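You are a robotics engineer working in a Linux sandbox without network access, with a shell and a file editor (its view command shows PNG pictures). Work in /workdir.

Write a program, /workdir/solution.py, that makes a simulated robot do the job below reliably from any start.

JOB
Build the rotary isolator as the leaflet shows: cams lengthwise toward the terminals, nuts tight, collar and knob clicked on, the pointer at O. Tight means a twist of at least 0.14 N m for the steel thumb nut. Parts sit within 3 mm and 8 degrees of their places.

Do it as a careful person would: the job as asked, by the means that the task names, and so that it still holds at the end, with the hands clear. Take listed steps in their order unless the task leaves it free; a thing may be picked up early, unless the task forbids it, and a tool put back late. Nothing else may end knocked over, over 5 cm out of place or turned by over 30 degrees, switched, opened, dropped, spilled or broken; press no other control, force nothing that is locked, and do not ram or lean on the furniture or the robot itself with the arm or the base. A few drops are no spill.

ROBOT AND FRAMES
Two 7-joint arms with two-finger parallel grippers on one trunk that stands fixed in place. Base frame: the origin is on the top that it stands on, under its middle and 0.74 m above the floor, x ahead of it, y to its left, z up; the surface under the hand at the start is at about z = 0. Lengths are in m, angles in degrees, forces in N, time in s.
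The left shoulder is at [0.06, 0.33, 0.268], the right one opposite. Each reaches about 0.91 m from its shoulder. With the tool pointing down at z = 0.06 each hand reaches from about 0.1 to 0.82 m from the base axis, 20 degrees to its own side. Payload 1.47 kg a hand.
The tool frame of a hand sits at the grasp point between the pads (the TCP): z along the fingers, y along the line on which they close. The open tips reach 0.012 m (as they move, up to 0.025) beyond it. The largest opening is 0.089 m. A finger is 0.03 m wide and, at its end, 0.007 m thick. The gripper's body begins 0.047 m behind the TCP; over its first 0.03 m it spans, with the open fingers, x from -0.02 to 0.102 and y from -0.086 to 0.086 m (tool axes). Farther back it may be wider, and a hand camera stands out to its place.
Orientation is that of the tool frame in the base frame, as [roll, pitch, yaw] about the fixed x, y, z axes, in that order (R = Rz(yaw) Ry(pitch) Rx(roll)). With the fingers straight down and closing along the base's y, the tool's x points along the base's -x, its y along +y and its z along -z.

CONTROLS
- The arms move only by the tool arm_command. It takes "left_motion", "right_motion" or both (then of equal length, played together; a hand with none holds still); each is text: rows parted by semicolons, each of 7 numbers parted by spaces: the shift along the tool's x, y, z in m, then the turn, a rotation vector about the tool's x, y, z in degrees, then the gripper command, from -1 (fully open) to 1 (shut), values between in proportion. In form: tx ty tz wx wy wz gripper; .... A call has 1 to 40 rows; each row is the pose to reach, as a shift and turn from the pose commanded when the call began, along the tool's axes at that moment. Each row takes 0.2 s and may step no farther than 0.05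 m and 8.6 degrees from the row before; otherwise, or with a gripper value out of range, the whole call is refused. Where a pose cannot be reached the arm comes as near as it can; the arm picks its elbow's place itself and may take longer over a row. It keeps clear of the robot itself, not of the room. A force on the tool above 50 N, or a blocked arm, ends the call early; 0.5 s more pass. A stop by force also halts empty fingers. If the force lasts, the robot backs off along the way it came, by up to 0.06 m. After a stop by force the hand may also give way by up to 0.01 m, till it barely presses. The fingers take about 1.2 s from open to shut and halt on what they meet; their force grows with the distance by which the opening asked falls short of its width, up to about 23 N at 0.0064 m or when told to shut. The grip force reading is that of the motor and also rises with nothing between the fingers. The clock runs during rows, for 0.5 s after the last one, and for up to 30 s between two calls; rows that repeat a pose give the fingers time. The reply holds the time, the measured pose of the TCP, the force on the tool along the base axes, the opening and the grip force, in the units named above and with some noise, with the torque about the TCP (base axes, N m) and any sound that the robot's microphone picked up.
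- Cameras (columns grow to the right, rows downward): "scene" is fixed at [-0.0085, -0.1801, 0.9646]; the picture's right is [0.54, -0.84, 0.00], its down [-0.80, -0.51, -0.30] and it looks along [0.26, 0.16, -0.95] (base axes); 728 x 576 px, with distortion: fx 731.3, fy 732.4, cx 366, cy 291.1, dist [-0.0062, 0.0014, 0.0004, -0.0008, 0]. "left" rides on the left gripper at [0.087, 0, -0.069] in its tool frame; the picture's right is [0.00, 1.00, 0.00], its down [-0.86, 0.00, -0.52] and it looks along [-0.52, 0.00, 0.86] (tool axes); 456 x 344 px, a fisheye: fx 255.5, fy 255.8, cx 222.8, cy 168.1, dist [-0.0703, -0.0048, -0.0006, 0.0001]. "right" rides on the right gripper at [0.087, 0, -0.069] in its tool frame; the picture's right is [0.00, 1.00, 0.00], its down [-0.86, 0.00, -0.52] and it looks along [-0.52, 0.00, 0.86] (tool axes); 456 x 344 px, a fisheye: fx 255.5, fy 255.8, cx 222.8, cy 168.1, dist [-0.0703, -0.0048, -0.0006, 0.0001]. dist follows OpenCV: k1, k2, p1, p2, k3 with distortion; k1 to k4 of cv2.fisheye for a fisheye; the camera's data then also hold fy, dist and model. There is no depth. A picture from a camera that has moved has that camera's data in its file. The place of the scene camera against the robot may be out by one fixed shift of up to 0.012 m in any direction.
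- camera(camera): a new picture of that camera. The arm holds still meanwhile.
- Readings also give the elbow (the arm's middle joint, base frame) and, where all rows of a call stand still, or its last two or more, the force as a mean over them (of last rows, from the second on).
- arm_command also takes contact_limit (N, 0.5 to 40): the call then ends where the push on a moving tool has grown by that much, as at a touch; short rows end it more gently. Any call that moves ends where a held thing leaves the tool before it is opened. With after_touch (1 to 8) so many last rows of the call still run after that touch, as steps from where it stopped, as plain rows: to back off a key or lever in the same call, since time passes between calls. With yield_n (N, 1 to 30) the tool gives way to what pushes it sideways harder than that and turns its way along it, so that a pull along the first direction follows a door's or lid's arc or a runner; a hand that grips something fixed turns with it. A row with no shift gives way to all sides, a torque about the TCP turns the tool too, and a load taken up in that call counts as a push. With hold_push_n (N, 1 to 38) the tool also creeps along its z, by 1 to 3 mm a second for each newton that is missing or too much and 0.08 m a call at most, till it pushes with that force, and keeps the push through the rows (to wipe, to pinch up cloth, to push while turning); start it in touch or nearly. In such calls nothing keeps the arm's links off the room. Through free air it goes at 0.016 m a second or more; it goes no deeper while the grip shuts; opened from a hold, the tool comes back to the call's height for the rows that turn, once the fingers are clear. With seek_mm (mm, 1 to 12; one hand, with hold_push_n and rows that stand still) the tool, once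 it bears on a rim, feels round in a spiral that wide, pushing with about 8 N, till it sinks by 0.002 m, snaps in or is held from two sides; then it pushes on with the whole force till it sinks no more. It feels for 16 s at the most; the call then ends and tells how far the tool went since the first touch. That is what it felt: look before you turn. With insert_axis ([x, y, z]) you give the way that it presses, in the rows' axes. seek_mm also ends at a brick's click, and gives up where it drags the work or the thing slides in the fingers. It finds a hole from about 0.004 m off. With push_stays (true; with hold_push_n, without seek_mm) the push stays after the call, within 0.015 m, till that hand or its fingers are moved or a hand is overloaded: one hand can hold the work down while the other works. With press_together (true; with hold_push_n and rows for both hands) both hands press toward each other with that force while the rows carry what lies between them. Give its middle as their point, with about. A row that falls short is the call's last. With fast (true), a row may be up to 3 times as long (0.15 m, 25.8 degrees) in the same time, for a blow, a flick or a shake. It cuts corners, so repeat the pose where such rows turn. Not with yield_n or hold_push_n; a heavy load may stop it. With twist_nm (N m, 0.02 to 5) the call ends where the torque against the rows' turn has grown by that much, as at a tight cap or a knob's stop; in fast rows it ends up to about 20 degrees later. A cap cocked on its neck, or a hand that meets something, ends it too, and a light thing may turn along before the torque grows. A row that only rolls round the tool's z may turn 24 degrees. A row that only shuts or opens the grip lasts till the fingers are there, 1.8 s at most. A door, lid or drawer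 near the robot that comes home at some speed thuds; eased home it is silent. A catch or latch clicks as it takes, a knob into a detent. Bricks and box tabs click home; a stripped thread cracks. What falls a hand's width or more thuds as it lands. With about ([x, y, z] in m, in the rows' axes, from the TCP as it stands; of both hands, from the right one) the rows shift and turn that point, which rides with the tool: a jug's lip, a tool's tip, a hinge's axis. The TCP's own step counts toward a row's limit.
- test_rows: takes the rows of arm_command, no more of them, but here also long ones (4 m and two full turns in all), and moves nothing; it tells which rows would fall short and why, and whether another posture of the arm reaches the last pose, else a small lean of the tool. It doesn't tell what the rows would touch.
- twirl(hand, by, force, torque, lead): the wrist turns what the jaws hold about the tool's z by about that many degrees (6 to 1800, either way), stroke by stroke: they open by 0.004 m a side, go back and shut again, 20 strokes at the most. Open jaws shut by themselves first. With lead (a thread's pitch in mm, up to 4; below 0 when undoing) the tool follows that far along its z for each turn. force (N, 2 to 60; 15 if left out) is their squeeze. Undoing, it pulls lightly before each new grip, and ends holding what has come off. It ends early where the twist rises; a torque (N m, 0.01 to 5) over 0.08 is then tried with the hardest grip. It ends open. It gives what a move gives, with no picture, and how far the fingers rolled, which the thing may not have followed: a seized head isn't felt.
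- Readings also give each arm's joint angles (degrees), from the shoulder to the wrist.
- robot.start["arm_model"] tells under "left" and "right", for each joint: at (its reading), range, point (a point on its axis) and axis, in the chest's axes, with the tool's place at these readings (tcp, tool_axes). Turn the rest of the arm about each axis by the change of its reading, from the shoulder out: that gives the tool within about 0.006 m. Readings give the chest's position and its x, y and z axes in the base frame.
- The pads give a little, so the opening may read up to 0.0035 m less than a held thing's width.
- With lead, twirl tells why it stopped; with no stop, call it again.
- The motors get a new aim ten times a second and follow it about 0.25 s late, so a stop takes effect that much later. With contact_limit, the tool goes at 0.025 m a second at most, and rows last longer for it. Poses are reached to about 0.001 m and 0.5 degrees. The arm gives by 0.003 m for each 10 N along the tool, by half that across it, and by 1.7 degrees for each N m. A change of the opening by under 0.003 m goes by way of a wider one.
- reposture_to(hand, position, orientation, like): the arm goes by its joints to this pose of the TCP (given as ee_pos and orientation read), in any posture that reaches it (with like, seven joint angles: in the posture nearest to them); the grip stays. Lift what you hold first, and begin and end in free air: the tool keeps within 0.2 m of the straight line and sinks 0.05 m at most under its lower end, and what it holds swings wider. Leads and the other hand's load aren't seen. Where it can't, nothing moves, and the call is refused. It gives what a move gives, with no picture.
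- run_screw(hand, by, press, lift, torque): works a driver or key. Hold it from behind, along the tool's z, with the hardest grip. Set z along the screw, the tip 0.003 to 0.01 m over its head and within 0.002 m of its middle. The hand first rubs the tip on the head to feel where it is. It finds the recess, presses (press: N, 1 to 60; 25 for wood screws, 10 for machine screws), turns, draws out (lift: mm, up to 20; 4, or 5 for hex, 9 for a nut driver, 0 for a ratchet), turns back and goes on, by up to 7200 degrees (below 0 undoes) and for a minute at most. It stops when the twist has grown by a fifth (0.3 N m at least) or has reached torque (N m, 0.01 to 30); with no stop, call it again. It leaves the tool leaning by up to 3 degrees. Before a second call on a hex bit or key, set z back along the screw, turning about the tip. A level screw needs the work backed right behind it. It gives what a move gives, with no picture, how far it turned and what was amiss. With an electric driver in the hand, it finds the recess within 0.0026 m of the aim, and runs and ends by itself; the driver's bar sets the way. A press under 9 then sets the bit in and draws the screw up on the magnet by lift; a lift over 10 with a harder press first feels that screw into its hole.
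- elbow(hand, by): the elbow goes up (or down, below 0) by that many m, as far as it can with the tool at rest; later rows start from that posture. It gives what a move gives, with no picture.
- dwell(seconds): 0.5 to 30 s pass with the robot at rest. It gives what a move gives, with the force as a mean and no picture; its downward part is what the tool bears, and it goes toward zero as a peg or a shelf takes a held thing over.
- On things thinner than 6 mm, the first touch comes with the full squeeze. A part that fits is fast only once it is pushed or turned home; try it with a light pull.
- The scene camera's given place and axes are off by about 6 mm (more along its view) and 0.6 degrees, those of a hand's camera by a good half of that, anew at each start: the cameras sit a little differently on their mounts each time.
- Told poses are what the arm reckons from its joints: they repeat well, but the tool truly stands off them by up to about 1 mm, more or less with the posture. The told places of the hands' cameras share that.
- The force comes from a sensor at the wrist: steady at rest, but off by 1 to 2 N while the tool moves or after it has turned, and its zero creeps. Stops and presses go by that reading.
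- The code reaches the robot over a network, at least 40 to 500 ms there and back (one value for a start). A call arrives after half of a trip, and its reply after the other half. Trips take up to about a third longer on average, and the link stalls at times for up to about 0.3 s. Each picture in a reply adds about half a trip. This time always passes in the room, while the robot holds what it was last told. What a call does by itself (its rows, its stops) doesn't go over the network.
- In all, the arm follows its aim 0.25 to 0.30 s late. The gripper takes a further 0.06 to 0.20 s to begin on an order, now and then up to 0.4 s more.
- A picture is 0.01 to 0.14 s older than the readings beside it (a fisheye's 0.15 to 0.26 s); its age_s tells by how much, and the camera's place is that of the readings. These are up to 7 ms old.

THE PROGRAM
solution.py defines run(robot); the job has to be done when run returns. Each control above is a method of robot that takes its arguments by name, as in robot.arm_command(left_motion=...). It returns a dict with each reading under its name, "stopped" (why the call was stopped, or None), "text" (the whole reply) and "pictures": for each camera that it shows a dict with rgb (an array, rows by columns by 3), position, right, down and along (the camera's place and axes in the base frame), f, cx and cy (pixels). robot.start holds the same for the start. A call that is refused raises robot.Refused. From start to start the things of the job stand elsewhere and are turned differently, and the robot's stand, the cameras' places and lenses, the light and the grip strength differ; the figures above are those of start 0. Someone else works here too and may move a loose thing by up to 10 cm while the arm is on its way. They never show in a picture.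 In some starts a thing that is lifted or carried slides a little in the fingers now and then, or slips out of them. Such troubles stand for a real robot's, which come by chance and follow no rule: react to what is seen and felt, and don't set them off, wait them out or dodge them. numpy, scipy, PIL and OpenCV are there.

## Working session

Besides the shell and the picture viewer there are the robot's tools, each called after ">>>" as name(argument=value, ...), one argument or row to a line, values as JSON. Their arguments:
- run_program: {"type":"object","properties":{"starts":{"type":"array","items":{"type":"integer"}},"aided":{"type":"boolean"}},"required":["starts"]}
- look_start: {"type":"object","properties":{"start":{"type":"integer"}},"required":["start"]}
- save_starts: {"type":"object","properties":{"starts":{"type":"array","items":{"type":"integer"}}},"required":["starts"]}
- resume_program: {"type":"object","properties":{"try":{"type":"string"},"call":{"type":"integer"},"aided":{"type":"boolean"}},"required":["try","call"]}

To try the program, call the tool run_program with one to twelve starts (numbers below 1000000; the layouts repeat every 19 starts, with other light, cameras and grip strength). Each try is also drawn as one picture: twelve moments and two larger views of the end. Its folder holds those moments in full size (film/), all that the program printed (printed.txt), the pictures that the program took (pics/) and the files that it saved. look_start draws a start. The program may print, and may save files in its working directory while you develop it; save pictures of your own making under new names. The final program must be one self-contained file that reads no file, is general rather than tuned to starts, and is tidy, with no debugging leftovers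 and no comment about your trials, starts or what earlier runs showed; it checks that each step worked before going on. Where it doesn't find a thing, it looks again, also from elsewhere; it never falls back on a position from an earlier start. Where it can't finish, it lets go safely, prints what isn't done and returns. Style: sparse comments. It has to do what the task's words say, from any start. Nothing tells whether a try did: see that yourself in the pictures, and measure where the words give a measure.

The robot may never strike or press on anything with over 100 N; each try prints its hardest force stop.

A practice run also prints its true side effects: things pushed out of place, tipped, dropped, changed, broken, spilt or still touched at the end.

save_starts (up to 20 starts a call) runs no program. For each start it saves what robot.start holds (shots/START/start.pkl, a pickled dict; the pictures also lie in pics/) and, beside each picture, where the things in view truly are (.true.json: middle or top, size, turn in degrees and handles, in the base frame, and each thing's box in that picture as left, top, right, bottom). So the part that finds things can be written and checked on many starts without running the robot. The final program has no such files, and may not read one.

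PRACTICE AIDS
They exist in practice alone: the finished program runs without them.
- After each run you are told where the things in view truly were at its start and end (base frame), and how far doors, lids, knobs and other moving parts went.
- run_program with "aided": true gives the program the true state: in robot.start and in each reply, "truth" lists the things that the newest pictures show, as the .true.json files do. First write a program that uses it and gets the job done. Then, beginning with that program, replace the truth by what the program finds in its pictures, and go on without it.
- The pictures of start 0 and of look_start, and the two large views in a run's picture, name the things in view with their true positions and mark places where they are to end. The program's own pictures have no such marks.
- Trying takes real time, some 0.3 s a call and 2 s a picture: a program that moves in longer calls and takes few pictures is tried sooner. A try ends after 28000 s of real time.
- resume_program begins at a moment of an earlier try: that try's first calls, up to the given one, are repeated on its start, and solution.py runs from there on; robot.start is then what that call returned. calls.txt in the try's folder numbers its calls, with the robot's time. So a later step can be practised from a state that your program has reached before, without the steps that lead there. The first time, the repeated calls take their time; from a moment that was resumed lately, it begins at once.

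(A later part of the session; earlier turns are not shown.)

View /workdir/v/a.png

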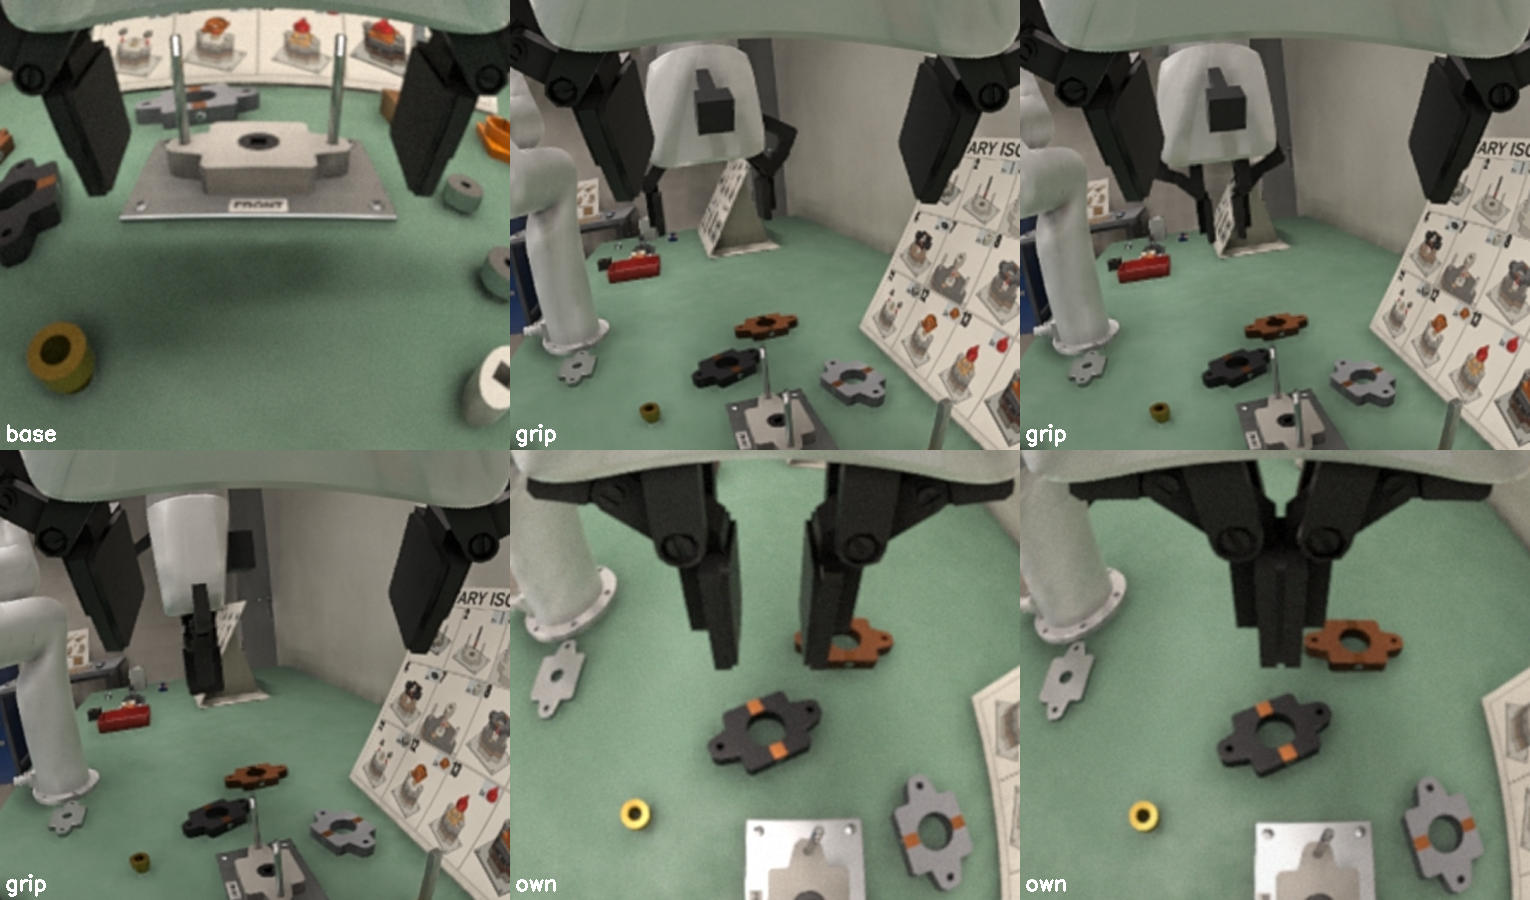

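```bash
cd /workdir; cat > dev/cam0.py <<'E'
import numpy as np, cv2, pickle
from scipy.spatial.transform import Rotation as Rot
class View:
    def __init__(s, p, d=np.zeros(6)):
        s.p=p; s.rgb=p['rgb']
        A=np.array([p['right'],p['down'],p['along']],float).T
        u,_,vt=np.linalg.svd(A); s.A0=u@vt; s.c0=np.array(p['position'],float)
        s.set(d)
    def set(s,d):
        s.c=s.c0+s.A0@d[:3]; s.A=s.A0@Rot.from_rotvec(d[3:]).as_matrix()
    def project(s,P):
        q=(np.asarray(P)-s.c)@s.A; r=np.hypot(q[...,0],q[...,1])+1e-12; t=np.arctan2(r,q[...,2]); k=s.p['dist']; t2=t*t
        g=t*(1+t2*(k[0]+t2*(k[1]+t2*(k[2]+t2*k[3]))))/r
        return np.stack([s.p['cx']+s.p['f']*g*q[...,0],s.p['cy']+s.p['fy']*g*q[...,1]],-1)
    def plane(s,c,ex,ey,w,h,res):
        a,b=np.meshgrid((np.arange(int(w/res))+.5)*res-w/2,(np.arange(int(h/res))+.5)*res-h/2)
        uv=s.project(np.array(c)+a[...,None]*np.array(ex)-b[...,None]*np.array(ey)).astype(np.float32)
        return cv2.remap(s.rgb,uv[...,0],uv[...,1],cv2.INTER_CUBIC)
def grid(im,res,step=0.01):
    im=im[...,::-1].copy(); H,W=im.shape[:2]; o=im.copy()
    for k in range(-20,21):
        x=int(round(W/2+k*step/res)); y=int(round(H/2+k*step/res))
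        cv2.line(o,(x,0),(x,H),(255,255,0) if k else (255,0,255),1); cv2.line(o,(0,y),(W,y),(255,255,0) if k else (255,0,255),1)
    return cv2.addWeighted(im,.7,o,.3,0)
E
cat > dev/m1.py <<'E'
from cam0 import *
L=pickle.load(open('../runs/004_start0/log.pkl','rb'))
res=0.0002
def R(i,c,yaw,w=0.11,h=0.08):
    a=np.radians(yaw); return grid(View(L[i][2]).plane(c,[np.cos(a),np.sin(a),0],[-np.sin(a),np.cos(a),0],w,h,res),res)
ims=[R(3,[.421,.067,.014],-77),R(14,[.389,-.184,.021],-107),R(16,[.365,-.298,.031],-79),R(20,[.293,-.262,.014],85),R(9,[.202,.083,.015],0),R(19,[.301,-.089,.014],0)]
cv2.imwrite('../v/a.png',np.vstack([np.hstack(ims[:3]),np.hstack(ims[3:])]))
E
cd dev; python3 m1.py
```

```text
(no output)
```

View /workdir/v/a.png

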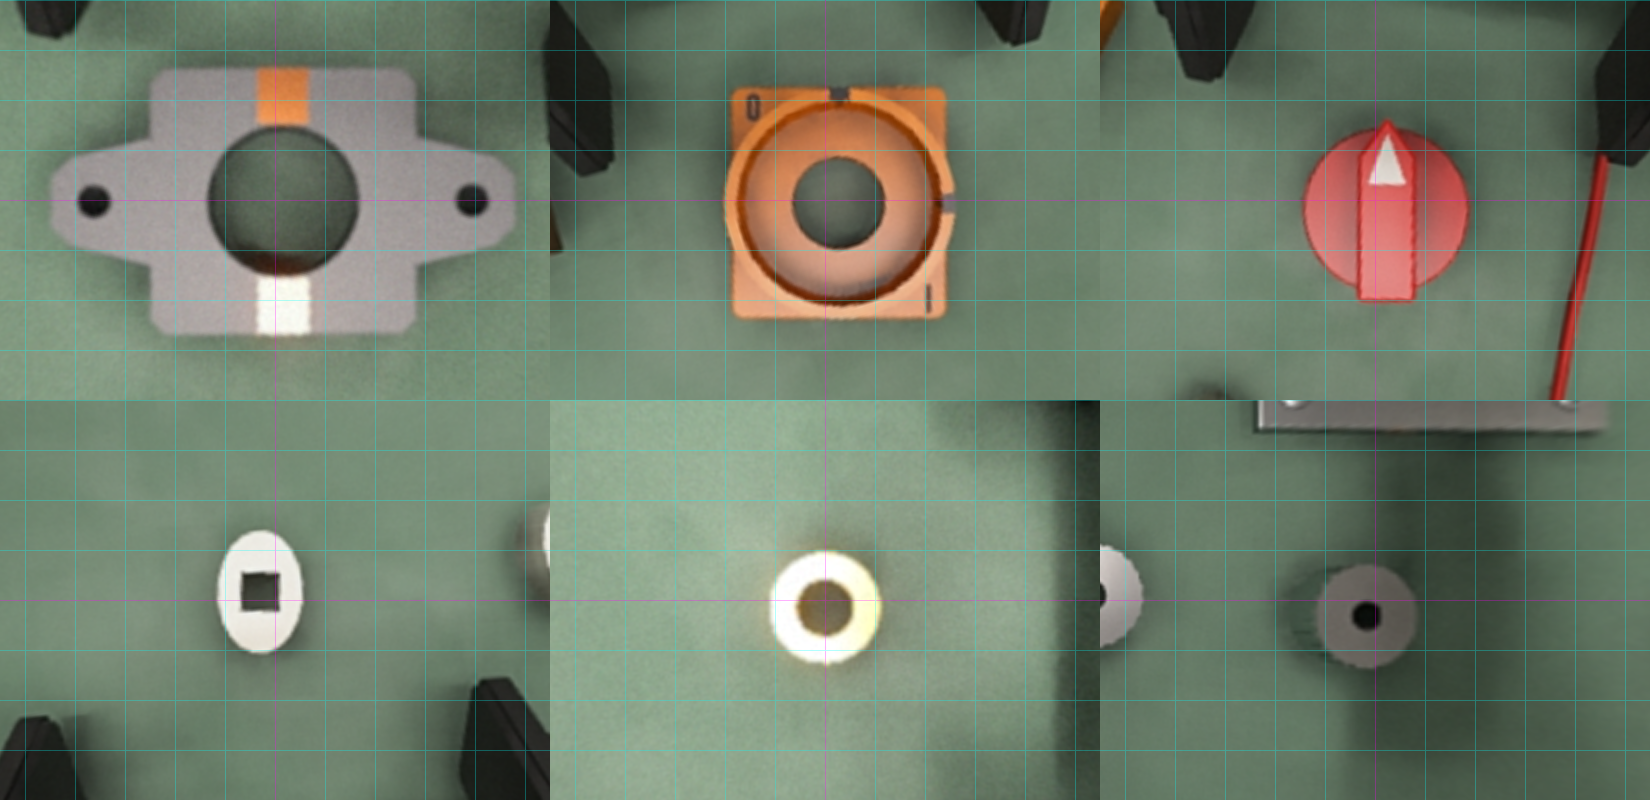

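```bash
cd /workdir; cat > dev/lib1.py <<'E'
import numpy as np, cv2, pickle
from scipy.spatial.transform import Rotation as Rot
np.set_printoptions(suppress=True, linewidth=200)
def pose(r, h):
    return np.array(r[h+'_ee_pos'], float), Rot.from_euler('xyz', r[h+'_orientation'], degrees=True).as_matrix()
def down(yaw=0.0, pitch=0.0):
    return Rot.from_euler('z', yaw, degrees=True).as_matrix() @ Rot.from_euler('y', pitch, degrees=True).as_matrix() @ np.diag([-1., 1, -1])
def gcmd(gap): return float(np.clip(1 - 2 * gap / 0.0889, -1, 1))
def tip(gap): return -0.0299 + np.sqrt(0.055**2 - (gap / 2 - 0.009)**2)
class H:
    def __init__(s, robot, h, g=-1):
        s.robot = robot; s.h = h; s.r = robot.start; s.g = g; s.p, s.R = pose(s.r, h); s.log = []
    def sync(s): s.p, s.R = pose(s.r, s.h)
    def show(s, tag):
        q, Q = pose(s.r, s.h); h = s.h
        extra = [l for l in s.r['text'].split('\n') if not l.startswith(('left', 'right', 'chest', 'time'))]
        print(tag, h[0], np.round(1000 * q, 1), 'err', np.round(1000 * (q - s.p), 1), np.round(Rot.from_matrix(Q @ s.R.T).as_rotvec(degrees=True), 1), 'F', s.r[h + '_ft_force'], 'T', s.r[h + '_torque'], 'gap', s.r[h + '_finger_gap'], s.r[h + '_finger_force'], 't', s.r['time_s'], extra or '')
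    def go(s, p=None, R=None, g=None, step=0.045, hold=0, tag='go', **kw):
        p = s.p if p is None else np.array(p, float); R = s.R if R is None else R
        if g is not None: s.g = g
        d = s.R.T @ (p - s.p); w = Rot.from_matrix(s.R.T @ R).as_rotvec(degrees=True)
        n = int(max(1, np.ceil(np.linalg.norm(d) / step), np.ceil(np.linalg.norm(w) / 8)))
        rows = ';'.join(' '.join('%.5f' % v for v in [*(d * min(k, n) / n), *(w * min(k, n) / n), s.g]) for k in range(1, n + 1 + hold))
        s.r = s.robot.arm_command(**{s.h + '_motion': rows}, **kw)
        s.p, s.R = p, R
        s.show(tag)
        if s.r['stopped'] or 'hold_push_n' in kw or 'yield_n' in kw: s.sync()
        return s.r
    def by(s, d, **kw): return s.go(s.p + np.array(d), **kw)
    def snap(s, name):
        r = s.robot.camera(camera=s.h)
        s.log.append((name, s.h, r['pictures'][s.h], r.get('truth'), pose(s.r, s.h), s.r))
        return r
    def truth(s, name):
        r = s.snap(name)
        T = [t for t in r['truth'] if name in t['name']]
        print('   truth', [(t['centre'], t.get('yaw'), t.get('tilt'), t.get('foot_top_z'), t.get('now')) for t in T])
        return T
E
cat dev/lib1.py > solution.py; cat >> solution.py <<'E'
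def run(robot):
    L = H(robot, 'left'); R = H(robot, 'right')
    L.go([0.3, 0.3, 0.3])
    R.go([0.325, -0.12, 0.2], down(0))
    for k in range(3): R.go(tag='same')
    for d in [0.3, 0.3, 0.3, -0.3, -0.3, -0.3, 1, -1]: R.by([d / 1000, 0, 0], tag='dx%.1f' % d)
    for d in [0.3, 0.3, 0.3, -0.3, -0.3, -0.3]: R.by([0, d / 1000, 0], tag='dy%.1f' % d)
    for k in range(4): R.by([0, 0, -0.004], tag='dz')
    R.r = robot.dwell(seconds=2); R.show('dwell')
    R.go([0.415, -0.095, 0.14], down(0), g=gcmd(0.03)); R.snap('spindle')
    R.go([0.415, -0.095, 0.075], contact_limit=5)
    R.go(g=1, tag='grip'); R.truth('spindle')
    R.by([0, 0, 0.03], contact_limit=8)
    R.go([0.415, -0.095, 0.17]); R.truth('spindle')
    R.go([0.325, 0.02, 0.17]); R.truth('spindle')
    R.go([0.325, 0.02, 0.10]); R.truth('spindle')
    R.go([0.325, 0.02, 0.07], contact_limit=4, step=0.004); R.truth('spindle')
    pickle.dump(R.log, open('log.pkl', 'wb'))
E
```

```text
(no output)
```

>>> run_program(
  starts=[0],
  aided=true,
)

```text
start 0: the program ran to its end; ended at 49 s after 38 calls; force stops 0; side effects: switch spindle is still touched; picture: runs/006_start0/film.png
truly, at the start (base frame, m): square spindle middle [0.415, -0.095, 0.046], turned -90.0 degrees; brown contact wafer middle [0.369, 0.249, 0.007], turned -178.0 degrees; white cam middle [0.191, -0.058, 0.007], turned -138.0 degrees; black contact wafer middle [0.297, 0.155, 0.007], turned 25.0 degrees; white cam middle [0.29, -0.19, 0.007], turned 110.0 degrees; grey contact wafer middle [0.421, 0.067, 0.007], turned -77.0 degrees; white cam middle [0.293, -0.262, 0.007], turned 85.0 degrees; top plate middle [0.089, 0.215, 0.004], turned 91.0 degrees; brass bush middle [0.202, 0.083, 0.008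], turned -123.0 degrees; steel thumb nut middle [0.301, -0.089, 0.007], turned -51.0 degrees; steel thumb nut middle [0.242, -0.085, 0.007], turned 40.0 degrees; orange collar middle [0.389, -0.184, 0.011], turned -107.0 degrees; red pointer knob middle [0.365, -0.298, 0.016], turned -79.0 degrees; leaflet middle [0.58, -0.022, 0.133], turned -92.0 degrees; detent hub middle [0.325, 0.02, 0.012], turned to 0.0 degrees (shut 0.0, open 90.0); red lead middle [0.342, -0.38, 0.003]
truly, at the end (base frame, m): square spindle middle [0.325, 0.02, 0.05], turned -90.0 degrees; brown contact wafer middle [0.369, 0.249, 0.007], turned -178.0 degrees; white cam middle [0.191, -0.058, 0.007], turned -138.0 degrees; black contact wafer middle [0.297, 0.155, 0.007], turned 25.0 degrees; white cam middle [0.29, -0.19, 0.007], turned 110.0 degrees; grey contact wafer middle [0.421, 0.067, 0.007], turned -77.0 degrees; white cam middle [0.293, -0.262, 0.007], turned 85.0 degrees; top plate middle [0.089, 0.215, 0.004], turned 91.0 degrees; brass bush middle [0.202, 0.083, 0.008], turned -123.0 degrees; steel thumb nut middle [0.301, -0.089, 0.007], turned -51.0 degrees; steel thumb nut middle [0.242, -0.085, 0.007], turned 40.0 degrees; orange collar middle [0.389, -0.184, 0.011], turned -107.0 degrees; red pointer knob middle [0.365, -0.298, 0.016], turned -79.0 degrees; detent hub middle [0.325, 0.02, 0.012], turned to -0.0 degrees (shut 0.0, open 90.0); leaflet middle [0.58, -0.022, 0.133], turned -92.0 degrees; red plug middle [0.223, -0.356, 0.006], turned -90.0 degrees
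truly, parts that move: detent hub turns from 0 (shut) to 90 (open) degrees: 0 at the start, 0 to 0 on the way, -0 at the end
0 
dy-0.3 r [ 325.5 -118.7  199.8] err [ 0.5  0.7 -0.2] [-0.   0.1  0.1] F [0.4, 0.1, -0.1] T [-0.01, 0.06, 0.0] gap 0.0889 0.1 t 21.1 
dy-0.3 r [ 324.6 -119.4  199.6] err [-0.4  0.3 -0.4] [0.  0.  0.1] F [0.5, -0.1, 0.1] T [0.02, 0.07, 0.0] gap 0.0889 0.1 t 22.1 
dy-0.3 r [ 324.9 -120.3  199.8] err [-0.1 -0.3 -0.2] [-0.   0.1  0.1] F [0.4, 0.2, 0.2] T [-0.02, 0.06, 0.0] gap 0.0889 0.0 t 23.2 
dz r [ 325.2 -120.   196.4] err [0.2 0.  0.4] [0.  0.1 0. ] F [0.2, 0.0, -0.1] T [0.01, 0.04, 0.0] gap 0.0889 0.0 t 24.3 
dz r [ 325.4 -119.6  191.8] err [ 0.4  0.4 -0.2] [0.  0.1 0. ] F [0.2, -0.3, 0.2] T [0.04, 0.02, 0.0] gap 0.0889 0.0 t 25.4 
dz r [ 324.5 -119.9  187.3] err [-0.5  0.1 -0.7] [-0.   0.1  0.1] F [0.1, 0.0, 0.1] T [0.01, 0.02, 0.0] gap 0.0889 0.0 t 26.4 
dz r [ 325.  -119.5  184.4] err [0.  0.5 0.4] [0.  0.  0.1] F [0.2, 0.2, 0.2] T [-0.03, 0.03, 0.0] gap 0.0889 0.1 t 27.5 
dwell r [ 324.9 -119.6  184.2] err [-0.1  0.4  0.2] [-0.   0.1  0.1] F [0.1, 0.3, 0.3] T [-0.04, 0.0, 0.0] gap 0.0889 0.0 t 30.3 
go r [414.8 -95.  140.3] err [-0.2  0.   0.3] [0.  0.  0.1] F [0.3, -0.4, 0.2] T [0.07, 0.04, 0.0] gap 0.0299 0.0 t 32.4 
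go r [415.3 -95.2  75.4] err [ 0.3 -0.2  0.4] [0. 0. 0.] F [0.1, 0.5, -0.2] T [-0.07, 0.01, 0.0] gap 0.0299 0.1 t 36.3 
grip r [415.  -94.9  75.3] err [0.  0.1 0.3] [0.  0.  0.1] F [-0.3, 0.1, -0.1] T [-0.03, -0.03, 0.0] gap 0.0079 22.8 t 38.0 
   truth [([0.415, -0.095, 0.046], -90.0, 0, [0.004, 0.088], None)]
go r [414.8 -94.6 105.3] err [-0.2  0.4  0.3] [0.1 0.  0.1] F [-0.3, 0.1, -0.5] T [0.0, -0.05, -0.01] gap 0.0079 22.8 t 40.6 
go r [414.9 -94.9 169.9] err [-0.1  0.1 -0.1] [0.1 0.  0.1] F [0.1, 0.4, -0.2] T [-0.05, 0.01, -0.01] gap 0.0079 22.8 t 41.8 
   truth [([0.415, -0.095, 0.141], -90.0, 0, [0.099, 0.183], None)]
go r [325.1  20.7 170.2] err [0.1 0.7 0.2] [ 0.  -0.1  0.1] F [0.1, 0.1, 0.1] T [0.0, 0.01, 0.0] gap 0.0079 22.7 t 44.0 
   truth [([0.325, 0.021, 0.141], -90.0, 0, [0.099, 0.183], None)]
go r [325.8  20.3 100.3] err [0.8 0.3 0.3] [0. 0. 0.] F [0.2, 0.5, -0.3] T [-0.06, 0.0, 0.0] gap 0.0079 22.6 t 45.8 
   truth [([0.325, 0.021, 0.071], -90.0, 0, [0.029, 0.113], None)]
go r [325.2  20.3  79.4] err [0.2 0.3 9.4] [0.  0.  0.1] F [-0.2, 0.3, 0.4] T [-0.09, 0.0, 0.0] gap 0.0079 22.8 t 48.6 ["stopped in row 8 (right hand): the force on the tool changed by as much as was asked; the commanded pose now lies on the row's line, as far along as the tool got"]
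   truth [([0.325, 0.02, 0.05], -90.0, 0, [0.008, 0.092], None)]
```

```bash
cd /workdir; head -26 runs/006_start0/printed.txt | cut -c1-90
```

```text
go l [301.4 299.8 300.4] err [ 1.4 -0.2  0.4] [0. 0. 0.] F [-0.4, -0.2, 0.0] T [0.05, -0.0
go r [ 324.7 -120.2  199.5] err [-0.3 -0.2 -0.5] [-0.2  0.2  0.1] F [0.3, -0.2, 0.2] T [0.
same r [ 324.9 -120.3  199.8] err [-0.1 -0.3 -0.2] [-0.   0.1  0.1] F [0.4, 0.0, -0.1] T [
same r [ 325.  -120.3  199.8] err [ 0.  -0.3 -0.2] [-0.   0.1  0.1] F [0.3, -0.1, -0.1] T 
same r [ 325.  -120.3  199.9] err [ 0.  -0.3 -0.1] [-0.   0.1  0.1] F [0.4, -0.2, 0.2] T [
dx0.3 r [ 325.  -120.3  199.9] err [-0.3 -0.3 -0.1] [-0.   0.1  0.1] F [0.4, 0.1, 0.1] T [
dx0.3 r [ 325.9 -119.7  200. ] err [0.3 0.3 0. ] [0.  0.1 0. ] F [0.3, -0.2, 0.2] T [0.01,
dx0.3 r [ 325.9 -119.7  200. ] err [-0.   0.3  0. ] [-0.   0.1  0.1] F [0.2, -0.2, 0.0] T 
dx-0.3 r [ 325.9 -119.7  200. ] err [0.3 0.3 0. ] [-0.   0.1  0.1] F [0.3, 0.1, 0.0] T [-0
dx-0.3 r [ 325.9 -119.7  200. ] err [0.6 0.3 0. ] [-0.   0.1  0.1] F [0.4, 0.2, 0.0] T [-0
dx-0.3 r [ 325.2 -120.3  199.9] err [ 0.2 -0.3 -0.1] [0.  0.  0.1] F [0.4, 0.3, 0.4] T [-0
dx1.0 r [ 326.  -119.8  199.9] err [ 0.   0.2 -0.1] [0.  0.1 0. ] F [0.1, -0.1, 0.2] T [0.
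dx-1.0 r [ 325.1 -120.2  199.7] err [ 0.1 -0.2 -0.3] [0.  0.  0.1] F [0.3, -0.5, 0.4] T [0
dy0.3 r [ 325.1 -120.2  199.7] err [ 0.1 -0.5 -0.3] [-0.   0.1  0.1] F [0.1, -0.1, 0.4] T 
dy0.3 r [ 324.6 -119.4  199.9] err [-0.4  0.  -0.1] [-0.   0.1  0.1] F [0.0, -0.2, 0.3] T 
dy0.3 r [ 325.4 -118.8  199.8] err [ 0.4  0.3 -0.2] [-0.   0.1  0.1] F [0.1, -0.2, 0.0] T 
dy-0.3 r [ 325.5 -118.7  199.8] err [ 0.5  0.7 -0.2] [-0.   0.1  0.1] F [0.4, 0.1, -0.1] T
dy-0.3 r [ 324.6 -119.4  199.6] err [-0.4  0.3 -0.4] [0.  0.  0.1] F [0.5, -0.1, 0.1] T [0
dy-0.3 r [ 324.9 -120.3  199.8] err [-0.1 -0.3 -0.2] [-0.   0.1  0.1] F [0.4, 0.2, 0.2] T 
dz r [ 325.2 -120.   196.4] err [0.2 0.  0.4] [0.  0.1 0. ] F [0.2, 0.0, -0.1] T [0.01, 0.
dz r [ 325.4 -119.6  191.8] err [ 0.4  0.4 -0.2] [0.  0.1 0. ] F [0.2, -0.3, 0.2] T [0.04,
dz r [ 324.5 -119.9  187.3] err [-0.5  0.1 -0.7] [-0.   0.1  0.1] F [0.1, 0.0, 0.1] T [0.0
dz r [ 325.  -119.5  184.4] err [0.  0.5 0.4] [0.  0.  0.1] F [0.2, 0.2, 0.2] T [-0.03, 0.
dwell r [ 324.9 -119.6  184.2] err [-0.1  0.4  0.2] [-0.   0.1  0.1] F [0.1, 0.3, 0.3] T [
go r [414.8 -95.  140.3] err [-0.2  0.   0.3] [0.  0.  0.1] F [0.3, -0.4, 0.2] T [0.07, 0.
go r [415.3 -95.2  75.4] err [ 0.3 -0.2  0.4] [0. 0. 0.] F [0.1, 0.5, -0.2] T [-0.07, 0.01
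```

```bash
cd /workdir; cat >> dev/lib1.py <<'E'
def tol(A, xy, z0, z1, offs, lim=3):
    R0 = A.R.copy(); out = []
    show = A.show; A.show = lambda t: None
    for o in offs:
        A.go([xy[0] + o[0] / 1000, xy[1] + o[1] / 1000, z0], Rot.from_euler('z', o[2] if len(o) > 2 else 0, degrees=True).as_matrix() @ R0)
        e = 1000 * (pose(A.r, A.h)[0][:2] - xy)
        r = A.go([A.p[0], A.p[1], z1], contact_limit=lim, step=0.003)
        q = pose(A.r, A.h)[0]
        print('  tol', o, 'at', np.round(e, 1), '-> z %.1f' % (1000 * q[2]), np.round(1000 * (q[:2] - xy), 1), r[A.h + '_ft_force'], 'STOP' if r['stopped'] else 'in')
        A.go([A.p[0], A.p[1], z0])
    A.go([xy[0], xy[1], z0], R0)
    A.show = show
def pick(A, name, xy, yaw, w, ztip, op=0.02):
    show = A.show; A.show = lambda t: None
    A.go([A.p[0], A.p[1], 0.14]); A.go([xy[0], xy[1], 0.14], down(yaw), g=gcmd(w + op))
    A.go([xy[0], xy[1], 0.07]); A.snap('pre ' + name)
    A.go([xy[0], xy[1], ztip + tip(w)], contact_limit=5); A.snap('at ' + name)
    A.show = show
    A.go(g=1, tag='grip ' + name); A.snap('grip ' + name)
    A.show = lambda t: None
    A.go([xy[0], xy[1], 0.15]); A.show = show
E
cat dev/lib1.py > solution.py; cat >> solution.py <<'E'
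def run(robot):
    L = H(robot, 'left'); R = H(robot, 'right', 1)
    hub = np.array([0.325, 0.02])
    R.go([0.325, 0.02, 0.096])
    tol(R, hub, 0.096, 0.086, [(0, 0), (0.7, 0), (1.4, 0), (2, 0), (-0.7, 0), (-1.4, 0), (-2, 0), (0, 0.7), (0, 1.4), (0, -0.7), (0, -1.4), (0, -2), (0, 0, 4), (0, 0, 8)])
    R.go([0.325, 0.02, 0.07], contact_limit=4, step=0.004)
    R.go(g=gcmd(0.03)); R.go([0.325, 0.02, 0.15]); R.truth('spindle')
    pick(R, 'cam', [0.293, -0.262], -5, 0.017, 0.005)
    R.go([0.325, 0.02, 0.15], down(0)); R.go([0.325, 0.02, 0.126]); R.truth('cam')
    tol(R, hub, 0.126, 0.114, [(0, 0), (0.7, 0), (1.4, 0), (2, 0), (-0.7, 0), (-1.4, 0), (-2, 0), (0, 0.7), (0, 1.4), (0, -0.7), (0, -1.4), (0, -2), (0, 0, 4), (0, 0, 8)])
    R.truth('cam')
    pickle.dump(R.log, open('log.pkl', 'wb'))
E
```

```text
(no output)
```

>>> resume_program(
  try="006_start0",
  call=37,
  aided=true,
)

```text
start 0: the program ran to its end; ended at 182 s after 104 calls; force stops 0; side effects: switch cam2 is still touched; picture: runs/007_start0/film.png
truly, at the start (base frame, m): square spindle middle [0.415, -0.095, 0.046], turned -90.0 degrees; brown contact wafer middle [0.369, 0.249, 0.007], turned -178.0 degrees; white cam middle [0.191, -0.058, 0.007], turned -138.0 degrees; black contact wafer middle [0.297, 0.155, 0.007], turned 25.0 degrees; white cam middle [0.29, -0.19, 0.007], turned 110.0 degrees; grey contact wafer middle [0.421, 0.067, 0.007], turned -77.0 degrees; white cam middle [0.293, -0.262, 0.007], turned 85.0 degrees; top plate middle [0.089, 0.215, 0.004], turned 91.0 degrees; brass bush middle [0.202, 0.083, 0.008], turned -123.0 degrees; steel thumb nut middle [0.301, -0.089, 0.007], turned -51.0 degrees; steel thumb nut middle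 [0.242, -0.085, 0.007], turned 40.0 degrees; orange collar middle [0.389, -0.184, 0.011], turned -107.0 degrees; red pointer knob middle [0.365, -0.298, 0.016], turned -79.0 degrees; leaflet middle [0.58, -0.022, 0.133], turned -92.0 degrees; detent hub middle [0.325, 0.02, 0.012], turned to 0.0 degrees (shut 0.0, open 90.0); red lead middle [0.342, -0.38, 0.003]
truly, at the end (base frame, m): square spindle middle [0.325, 0.02, 0.05], turned -90.0 degrees; brown contact wafer middle [0.369, 0.249, 0.007], turned -178.0 degrees; white cam middle [0.191, -0.058, 0.007], turned -138.0 degrees; black contact wafer middle [0.297, 0.155, 0.007], turned 25.0 degrees; white cam middle [0.29, -0.19, 0.007], turned 110.0 degrees; grey contact wafer middle [0.421, 0.067, 0.007], turned -77.0 degrees; white cam middle [0.325, 0.02, 0.102], turned 90.0 degrees; top plate middle [0.089, 0.215, 0.004], turned 91.0 degrees; brass bush middle [0.202, 0.083, 0.008], turned -123.0 degrees; steel thumb nut middle [0.301, -0.089, 0.007], turned -51.0 degrees; steel thumb nut middle [0.242, -0.085, 0.007], turned 40.0 degrees; orange collar middle [0.389, -0.184, 0.011], turned -107.0 degrees; red pointer knob middle [0.365, -0.298, 0.016], turned -79.0 degrees; detent hub middle [0.325, 0.02, 0.012], turned to -0.0 degrees (shut 0.0, open 90.0); leaflet middle [0.58, -0.022, 0.133], turned -92.0 degrees; red plug middle [0.223, -0.356, 0.006], turned -90.0 degrees
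truly, parts that move: detent hub turns from 0 (shut) to 90 (open) degrees: 0 at the start, 0 to 0 on the way, -0 at the end
.1, -0.6] STOP
  tol (0, 0, 4) at [ 0.5 -1.4] -> z 89.6 [ 0.2 -0.6] [-0.3, 0.6, 0.2] STOP
  tol (0, 0, 8) at [-0.4 -0.1] -> z 89.1 [ 0.1 -0.1] [0.2, 0.5, 0.8] STOP
go r [324.8  19.5  79.2] err [-0.2 -0.5  9.2] [ 0.2 -0.1  0.4] F [-0.3, -0.1, 1.0] T [-0.01, -0.06, 0.0] gap 0.0079 22.7 t 107.5 ["stopped in row 6 (right hand): the force on the tool changed by as much as was asked; the commanded pose now lies on the row's line, as far along as the tool got"]
go r [324.8  19.5  79.2] err [0. 0. 0.] [0. 0. 0.] F [0.0, 0.1, 0.4] T [-0.02, 0.0, 0.0] gap 0.0299 0.0 t 109.1 
go r [324.3  19.8 150. ] err [-0.7 -0.2  0. ] [0. 0. 0.] F [-0.6, 0.0, 0.6] T [-0.01, -0.1, 0.0] gap 0.0299 0.0 t 110.4 
   truth [([0.325, 0.02, 0.05], -89.0, 0, [0.008, 0.092], None)]
grip cam r [ 292.2 -261.8   30.7] err [-0.8  0.2  0.6] [-0.  -0.1 -0.1] F [0.1, 0.0, -0.2] T [0.0, 0.02, 0.0] gap 0.0185 23.6 t 120.7 
go r [324.1  20.8 149.4] err [-0.9  0.8 -0.6] [-0.2 -0.2 -0.1] F [-0.5, -0.2, -0.2] T [0.02, -0.03, -0.02] gap 0.0185 22.6 t 125.0 
go r [325.5  20.1 126. ] err [0.5 0.1 0. ] [-0.1 -0.1 -0.1] F [0.0, 0.5, -0.1] T [-0.06, 0.0, -0.01] gap 0.0185 23.1 t 126.2 
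   truth [([0.191, -0.058, 0.007], -138.0, 0, [0.0, 0.014], None), ([0.29, -0.19, 0.007], 110.0, 0, [0.0, 0.014], None), ([0.325, 0.02, 0.102], 90.0, 0, [0.095, 0.109], None)]
  tol (0, 0) at [0.5 0.1] -> z 113.9 [-0.3  0.1] [0.0, -0.1, -0.4] in
  tol (0.7, 0) at [0.2 0. ] -> z 114.5 [0.5 0.5] [-0.1, -0.3, 0.1] in
  tol (1.4, 0) at [1.8 0.3] -> z 114.5 [1.6 0.2] [0.1, 0.5, 0.1] in
  tol (2, 0) at [1.6 0. ] -> z 113.6 [1.9 0.3] [-0.3, -0.1, 0.0] in
  tol (-0.7, 0) at [-0.8  0.8] -> z 114.4 [-0.7  0.5] [0.2, 0.0, 0.2] in
  tol (-1.4, 0) at [-1.3  0. ] -> z 113.5 [-1.6 -0.2] [-0.4, 0.0, 0.1] in
  tol (-2, 0) at [-1.3  0.4] -> z 114.1 [-2.1  0.5] [0.0, -0.2, -0.1] in
  tol (0, 0.7) at [-0.3  1.7] -> z 113.9 [-0.3  1. ] [0.2, 0.1, -0.2] in
  tol (0, 1.4) at [-0.3  1.4] -> z 114.2 [0.1 1.2] [0.2, 0.0, 0.3] in
  tol (0, -0.7) at [-0.3 -0.5] -> z 113.8 [0.1 0. ] [0.2, 0.1, 0.1] in
  tol (0, -1.4) at [-0.3 -0.5] -> z 113.9 [ 0. -1.] [0.2, -0.2, 0.4] in
  tol (0, -2) at [ 0.  -1.2] -> z 114.3 [ 0.4 -2.2] [-0.3, -0.3, 0.2] in
  tol (0, 0, 4) at [0.2 0.1] -> z 114.1 [0.  0.2] [0.2, 0.0, 0.1] in
  tol (0, 0, 8) at [-0.3  0.1] -> z 120.9 [0.2 0.4] [0.1, 0.2, 0.7] STOP
   truth [([0.191, -0.058, 0.007], -138.0, 0, [0.0, 0.014], None), ([0.29, -0.19, 0.007], 110.0, 0, [0.0, 0.014], None), ([0.325, 0.02, 0.102], 90.0, 0, [0.095, 0.109], None)]
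```

```bash
cd /workdir; head -16 runs/007_start0/printed.txt | cut -c1-120; tail -3 runs/007_start0/calls.txt;  python3 -c "
import cv2,pickle,numpy as np
L=pickle.load(open('runs/007_start0/log.pkl','rb'))
print([l[0] for l in L])
def im(i):
    x=L[i][2]['rgb'][::-1,::-1,::-1]
    x=cv2.resize(x[20:280,120:340],None,fx=2,fy=2,interpolation=cv2.INTER_CUBIC).copy(); cv2.putText(x,L[i][0],(5,510),0,0.7,(255,255,255),2); return x
cv2.imwrite('v/a.png',np.hstack([im(i) for i in [0,2,3,4]]))
"
```

```text
go r [324.9  19.5  95.8] err [-0.1 -0.5 -0.2] [ 0.1 -0.1  0. ] F [-0.2, -0.2, -0.6] T [0.03, -0.02, -0.02] gap 0.0079 22
  tol (0, 0) at [-0.1 -0.4] -> z 86.1 [-0.3 -0.3] [0.5, 0.5, -0.6] in
  tol (0.7, 0) at [ 1.2 -0.5] -> z 88.6 [ 0.4 -0.6] [-0.4, -0.1, -0.2] STOP
  tol (1.4, 0) at [1.5 0.3] -> z 89.5 [0.9 0.7] [-0.4, 0.4, 0.1] STOP
  tol (2, 0) at [2.8 0. ] -> z 90.6 [ 2.2 -0.1] [-0.7, -0.1, 0.1] STOP
  tol (-0.7, 0) at [ 0.2 -0.7] -> z 86.0 [-0.2 -0.3] [0.1, 0.3, -0.5] in
  tol (-1.4, 0) at [-0.1 -0.4] -> z 86.1 [-0.2 -0.2] [1.5, -0.4, -0.7] in
  tol (-2, 0) at [-1.6 -0.6] -> z 86.6 [-0.5 -0.5] [0.9, 0.0, -0.5] in
  tol (0, 0.7) at [0.6 0.3] -> z 89.0 [0.1 0.2] [-0.2, -0.1, 0.0] STOP
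  tol (0, 1.4) at [0.6 1.8] -> z 90.5 [0.6 2. ] [0.0, -0.3, -0.1] STOP
  tol (0, -0.7) at [-0.3 -0.7] -> z 85.6 [-0.1 -0.4] [-0.3, 0.1, -0.4] in
  tol (0, -1.4) at [-0.1 -1.3] -> z 86.3 [ 0.1 -0.9] [-0.8, 1.7, 0.1] in
  tol (0, -2) at [-0.4 -2.5] -> z 88.8 [-0.3 -1.1] [0.1, 1.1, -0.6] STOP
  tol (0, 0, 4) at [ 0.5 -1.4] -> z 89.6 [ 0.2 -0.6] [-0.3, 0.6, 0.2] STOP
  tol (0, 0, 8) at [-0.4 -0.1] -> z 89.1 [ 0.1 -0.1] [0.2, 0.5, 0.8] STOP
go r [324.8  19.5  79.2] err [-0.2 -0.5  9.2] [ 0.2 -0.1  0.4] F [-0.3, -0.1, 1.0] T [-0.01, -0.06, 0.0] gap 0.0079 22.7
139 180.5 s arm_command
140 181.6 s arm_command
141 181.9 s camera
['spindle', 'pre cam', 'at cam', 'grip cam', 'cam', 'cam']
```

View /workdir/v/a.png

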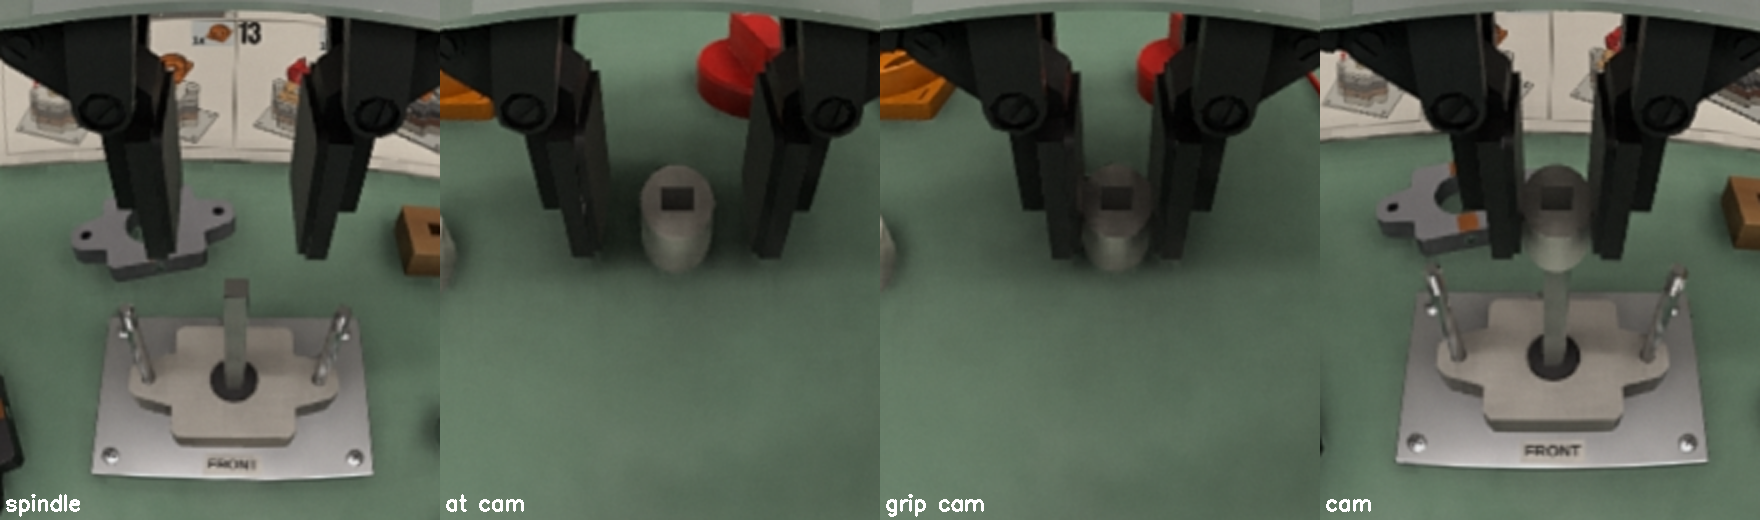

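```bash
cd /workdir; cat dev/lib1.py > solution.py; cat >> solution.py <<'E'
def run(robot):
    L = H(robot, 'left'); R = H(robot, 'right', 1)
    hub = np.array([0.325, 0.02])
    def put(A, name, z, w, lim=8):
        A.go([0.325, 0.02, z], contact_limit=lim, step=0.005, tag='put'); A.truth(name)
        show = A.show; A.show = lambda t: None
        A.go(g=gcmd(w + 0.006)); A.go([0.325, 0.02, 0.15], contact_limit=6); A.show = show; A.show('up'); A.snap('after ' + name)
    def away(A):
        show = A.show; A.show = lambda t: None
        A.go([0.3, 0.27 if A is L else -0.25, 0.15]); A.show = show
    offs = [(0, 0), (1, 0), (2, 0), (-1, 0), (-2, 0), (0, 1), (0, 2), (0, -1), (0, -2), (0, 0, 2), (0, 0, -3)]
    put(R, 'cam', 0.04, 0.018); away(R)
    pick(L, 'brown', [0.369, 0.249], 2, 0.054, 0.003)
    L.go([0.325, 0.02, 0.15], down(90)); L.go([0.325, 0.02, 0.11]); L.truth('brown')
    tol(L, hub, 0.11, 0.092, offs, 8)
    put(L, 'brown', 0.035, 0.054); away(L)
    pick(R, 'cam', [0.29, -0.19], 20, 0.018, 0.005)
    R.go([0.325, 0.02, 0.15], down(0)); R.go([0.325, 0.02, 0.128]); put(R, 'cam', 0.05, 0.018); away(R)
    pick(L, 'black', [0.297, 0.155], 25, 0.054, 0.003)
    L.go([0.325, 0.02, 0.15], down(90)); L.go([0.325, 0.02, 0.11]); put(L, 'black', 0.05, 0.054); away(L)
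    pick(R, 'cam', [0.191, -0.058], -48, 0.018, 0.005)
    R.go([0.325, 0.02, 0.15], down(0)); R.go([0.325, 0.02, 0.128]); put(R, 'cam', 0.06, 0.018); away(R)
    pick(L, 'grey', [0.421, 0.067], 103, 0.054, 0.003)
    L.go([0.325, 0.02, 0.15], down(90)); L.go([0.325, 0.02, 0.11]); put(L, 'grey', 0.06, 0.054)
    L.go([0.2, 0.2, 0.15]); L.truth('top')
    pickle.dump(R.log + L.log, open('log.pkl', 'wb'))
E
```

```text
(no output)
```

>>> resume_program(
  try="007_start0",
  call=140,
  aided=true,
)

```text
start 0: the program ran to its end; ended at 369 s after 127 calls; force stops 12, the hardest at 71 N; side effects: none; picture: runs/008_start0/film.png
truly, at the start (base frame, m): square spindle middle [0.415, -0.095, 0.046], turned -90.0 degrees; brown contact wafer middle [0.369, 0.249, 0.007], turned -178.0 degrees; white cam middle [0.191, -0.058, 0.007], turned -138.0 degrees; black contact wafer middle [0.297, 0.155, 0.007], turned 25.0 degrees; white cam middle [0.29, -0.19, 0.007], turned 110.0 degrees; grey contact wafer middle [0.421, 0.067, 0.007], turned -77.0 degrees; white cam middle [0.293, -0.262, 0.007], turned 85.0 degrees; top plate middle [0.089, 0.215, 0.004], turned 91.0 degrees; brass bush middle [0.202, 0.083, 0.008], turned -123.0 degrees; steel thumb nut middle [0.301, -0.089, 0.007], turned -51.0 degrees; steel thumb nut middle [0.242, -0.085, 0.007], turned 40.0 degrees; orange collar middle [0.389, -0.184, 0.011], turned -107.0 degrees; red pointer knob middle [0.365, -0.298, 0.016], turned -79.0 degrees; leaflet middle [0.58, -0.022, 0.133], turned -92.0 degrees; detent hub middle [0.325, 0.02, 0.012], turned to 0.0 degrees (shut 0.0, open 90.0); red lead middle [0.342, -0.38, 0.003]
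truly, at the end (base frame, m): square spindle middle [0.325, 0.02, 0.05], turned -90.0 degrees; brown contact wafer middle [0.38, 0.327, 0.007], turned 176.0 degrees; white cam middle [0.325, 0.02, 0.041], turned -90.0 degrees; black contact wafer middle [0.325, 0.02, 0.027], turned 90.0 degrees; white cam middle [0.281, -0.165, 0.007], turned 116.0 degrees; grey contact wafer middle [0.325, 0.02, 0.041], turned -90.0 degrees; top plate middle [0.089, 0.215, 0.004], turned 91.0 degrees; brass bush middle [0.202, 0.083, 0.008], turned -123.0 degrees; steel thumb nut middle [0.301, -0.089, 0.007], turned -51.0 degrees; steel thumb nut middle [0.242, -0.085, 0.007], turned 40.0 degrees; orange collar middle [0.389, -0.184, 0.011], turned -107.0 degrees; red pointer knob middle [0.365, -0.298, 0.016], turned -79.0 degrees; red plug middle [0.223, -0.356, 0.006], turned -90.0 degrees; red lead middle [0.342, -0.38, 0.003]; red plug middle [0.223, -0.404, 0.006], turned -90.0 degrees; yellow plug middle [0.223, -0.454, 0.006], turned -90.0 degrees
truly, parts that move: detent hub turns from 0 (shut) to 90 (open) degrees: 0 at the start, 0 to 0.6 on the way, 0.6 at the end
l [324.8  19.2 150.9] err [-0.2 -0.8  0.9] [-0.1  0.   0. ] F [-0.1, -0.2, 0.3] T [0.05, -0.01, -0.02] gap 0.0605 0.1 t 309.3 ['stops so far: 12, the hardest at 71 N']
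grip cam r [190.2 -58.4  30.7] err [-0.8 -0.4  0.6] [0.2 0.2 0.1] F [0.1, 0.0, 0.5] T [0.0, 0.03, 0.01] gap 0.0185 22.8 t 322.4 ['stops so far: 12, the hardest at 71 N']
go r [325.   19.9 150.2] err [ 0.  -0.1  0.2] [ 0.  -0.3  0.2] F [0.1, 0.2, 0.4] T [-0.03, 0.02, -0.05] gap 0.0185 23.2 t 326.4 ['stops so far: 12, the hardest at 71 N']
go r [325.   19.3 128.2] err [ 0.  -0.7  0.2] [0.2 0.1 0.1] F [-0.4, 0.2, -0.1] T [-0.03, -0.06, -0.05] gap 0.0185 22.9 t 327.5 ['stops so far: 12, the hardest at 71 N']
put r [324.5  19.8  64.4] err [-0.5 -0.2  4.4] [0.2 0.1 0.2] F [0.2, 0.0, 0.6] T [0.02, 0.02, 0.0] gap 0.0185 22.9 t 331.3 ['stops so far: 12, the hardest at 71 N', "stopped in row 14 (right hand): the force on the tool changed by as much as was asked; the commanded pose now lies on the row's line, as far along as the tool got"]
   truth [([0.325, 0.021, 0.041], -90.0, 0, [0.034, 0.048], None), ([0.281, -0.165, 0.007], 116.0, 0, [0.0, 0.014], None), ([0.325, 0.02, 0.027], 89.0, 0, [0.02, 0.034], None)]
up r [324.5  20.2 150.5] err [-0.5  0.2  0.5] [0. 0. 0.] F [-0.2, -0.2, -0.3] T [0.04, -0.04, 0.0] gap 0.0235 0.1 t 337.4 ['stops so far: 12, the hardest at 71 N']
grip grey l [419.2  66.2  25.6] err [-1.8 -0.8  0.5] [-0.1 -0.1  0. ] F [-0.1, -0.8, 0.3] T [0.13, 0.0, 0.01] gap 0.0539 22.8 t 352.1 ['stops so far: 12, the hardest at 71 N']
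go l [323.3  19.4 150.9] err [-1.7 -0.6  0.9] [0.1 0.2 0.1] F [-0.2, -0.4, 0.0] T [0.08, -0.03, 0.02] gap 0.0539 22.5 t 355.8 ['stops so far: 12, the hardest at 71 N']
go l [323.2  19.6 110.3] err [-1.8 -0.4  0.3] [-0.1  0.1  0.2] F [0.3, -0.9, -0.6] T [0.15, 0.05, 0.02] gap 0.0539 22.7 t 356.9 ['stops so far: 12, the hardest at 71 N']
put l [324.8  19.8  60.5] err [-0.2 -0.2  0.5] [-0.   0.   0.1] F [1.9, 0.6, 0.4] T [0.12, -0.11, -0.09] gap 0.0539 22.3 t 359.7 ['stops so far: 12, the hardest at 71 N']
   truth [([0.324, 0.02, 0.042], -90.0, 0, [0.035, 0.049], None)]
up l [323.4  19.6 150.4] err [-1.6 -0.4  0.4] [-0.   0.   0.1] F [-0.3, 0.1, -0.1] T [0.0, -0.02, 0.0] gap 0.0605 0.2 t 366.5 ['stops so far: 12, the hardest at 71 N']
go l [198.  198.9 149.8] err [-2.  -1.1 -0.2] [-0.4 -0.2  0. ] F [0.0, -0.7, 0.1] T [0.11, 0.02, 0.0] gap 0.0605 0.1 t 368.9 ['stops so far: 12, the hardest at 71 N']
   truth [([0.089, 0.215, 0.004], 91.0, 0, [0.0, 0.008], None)]
```

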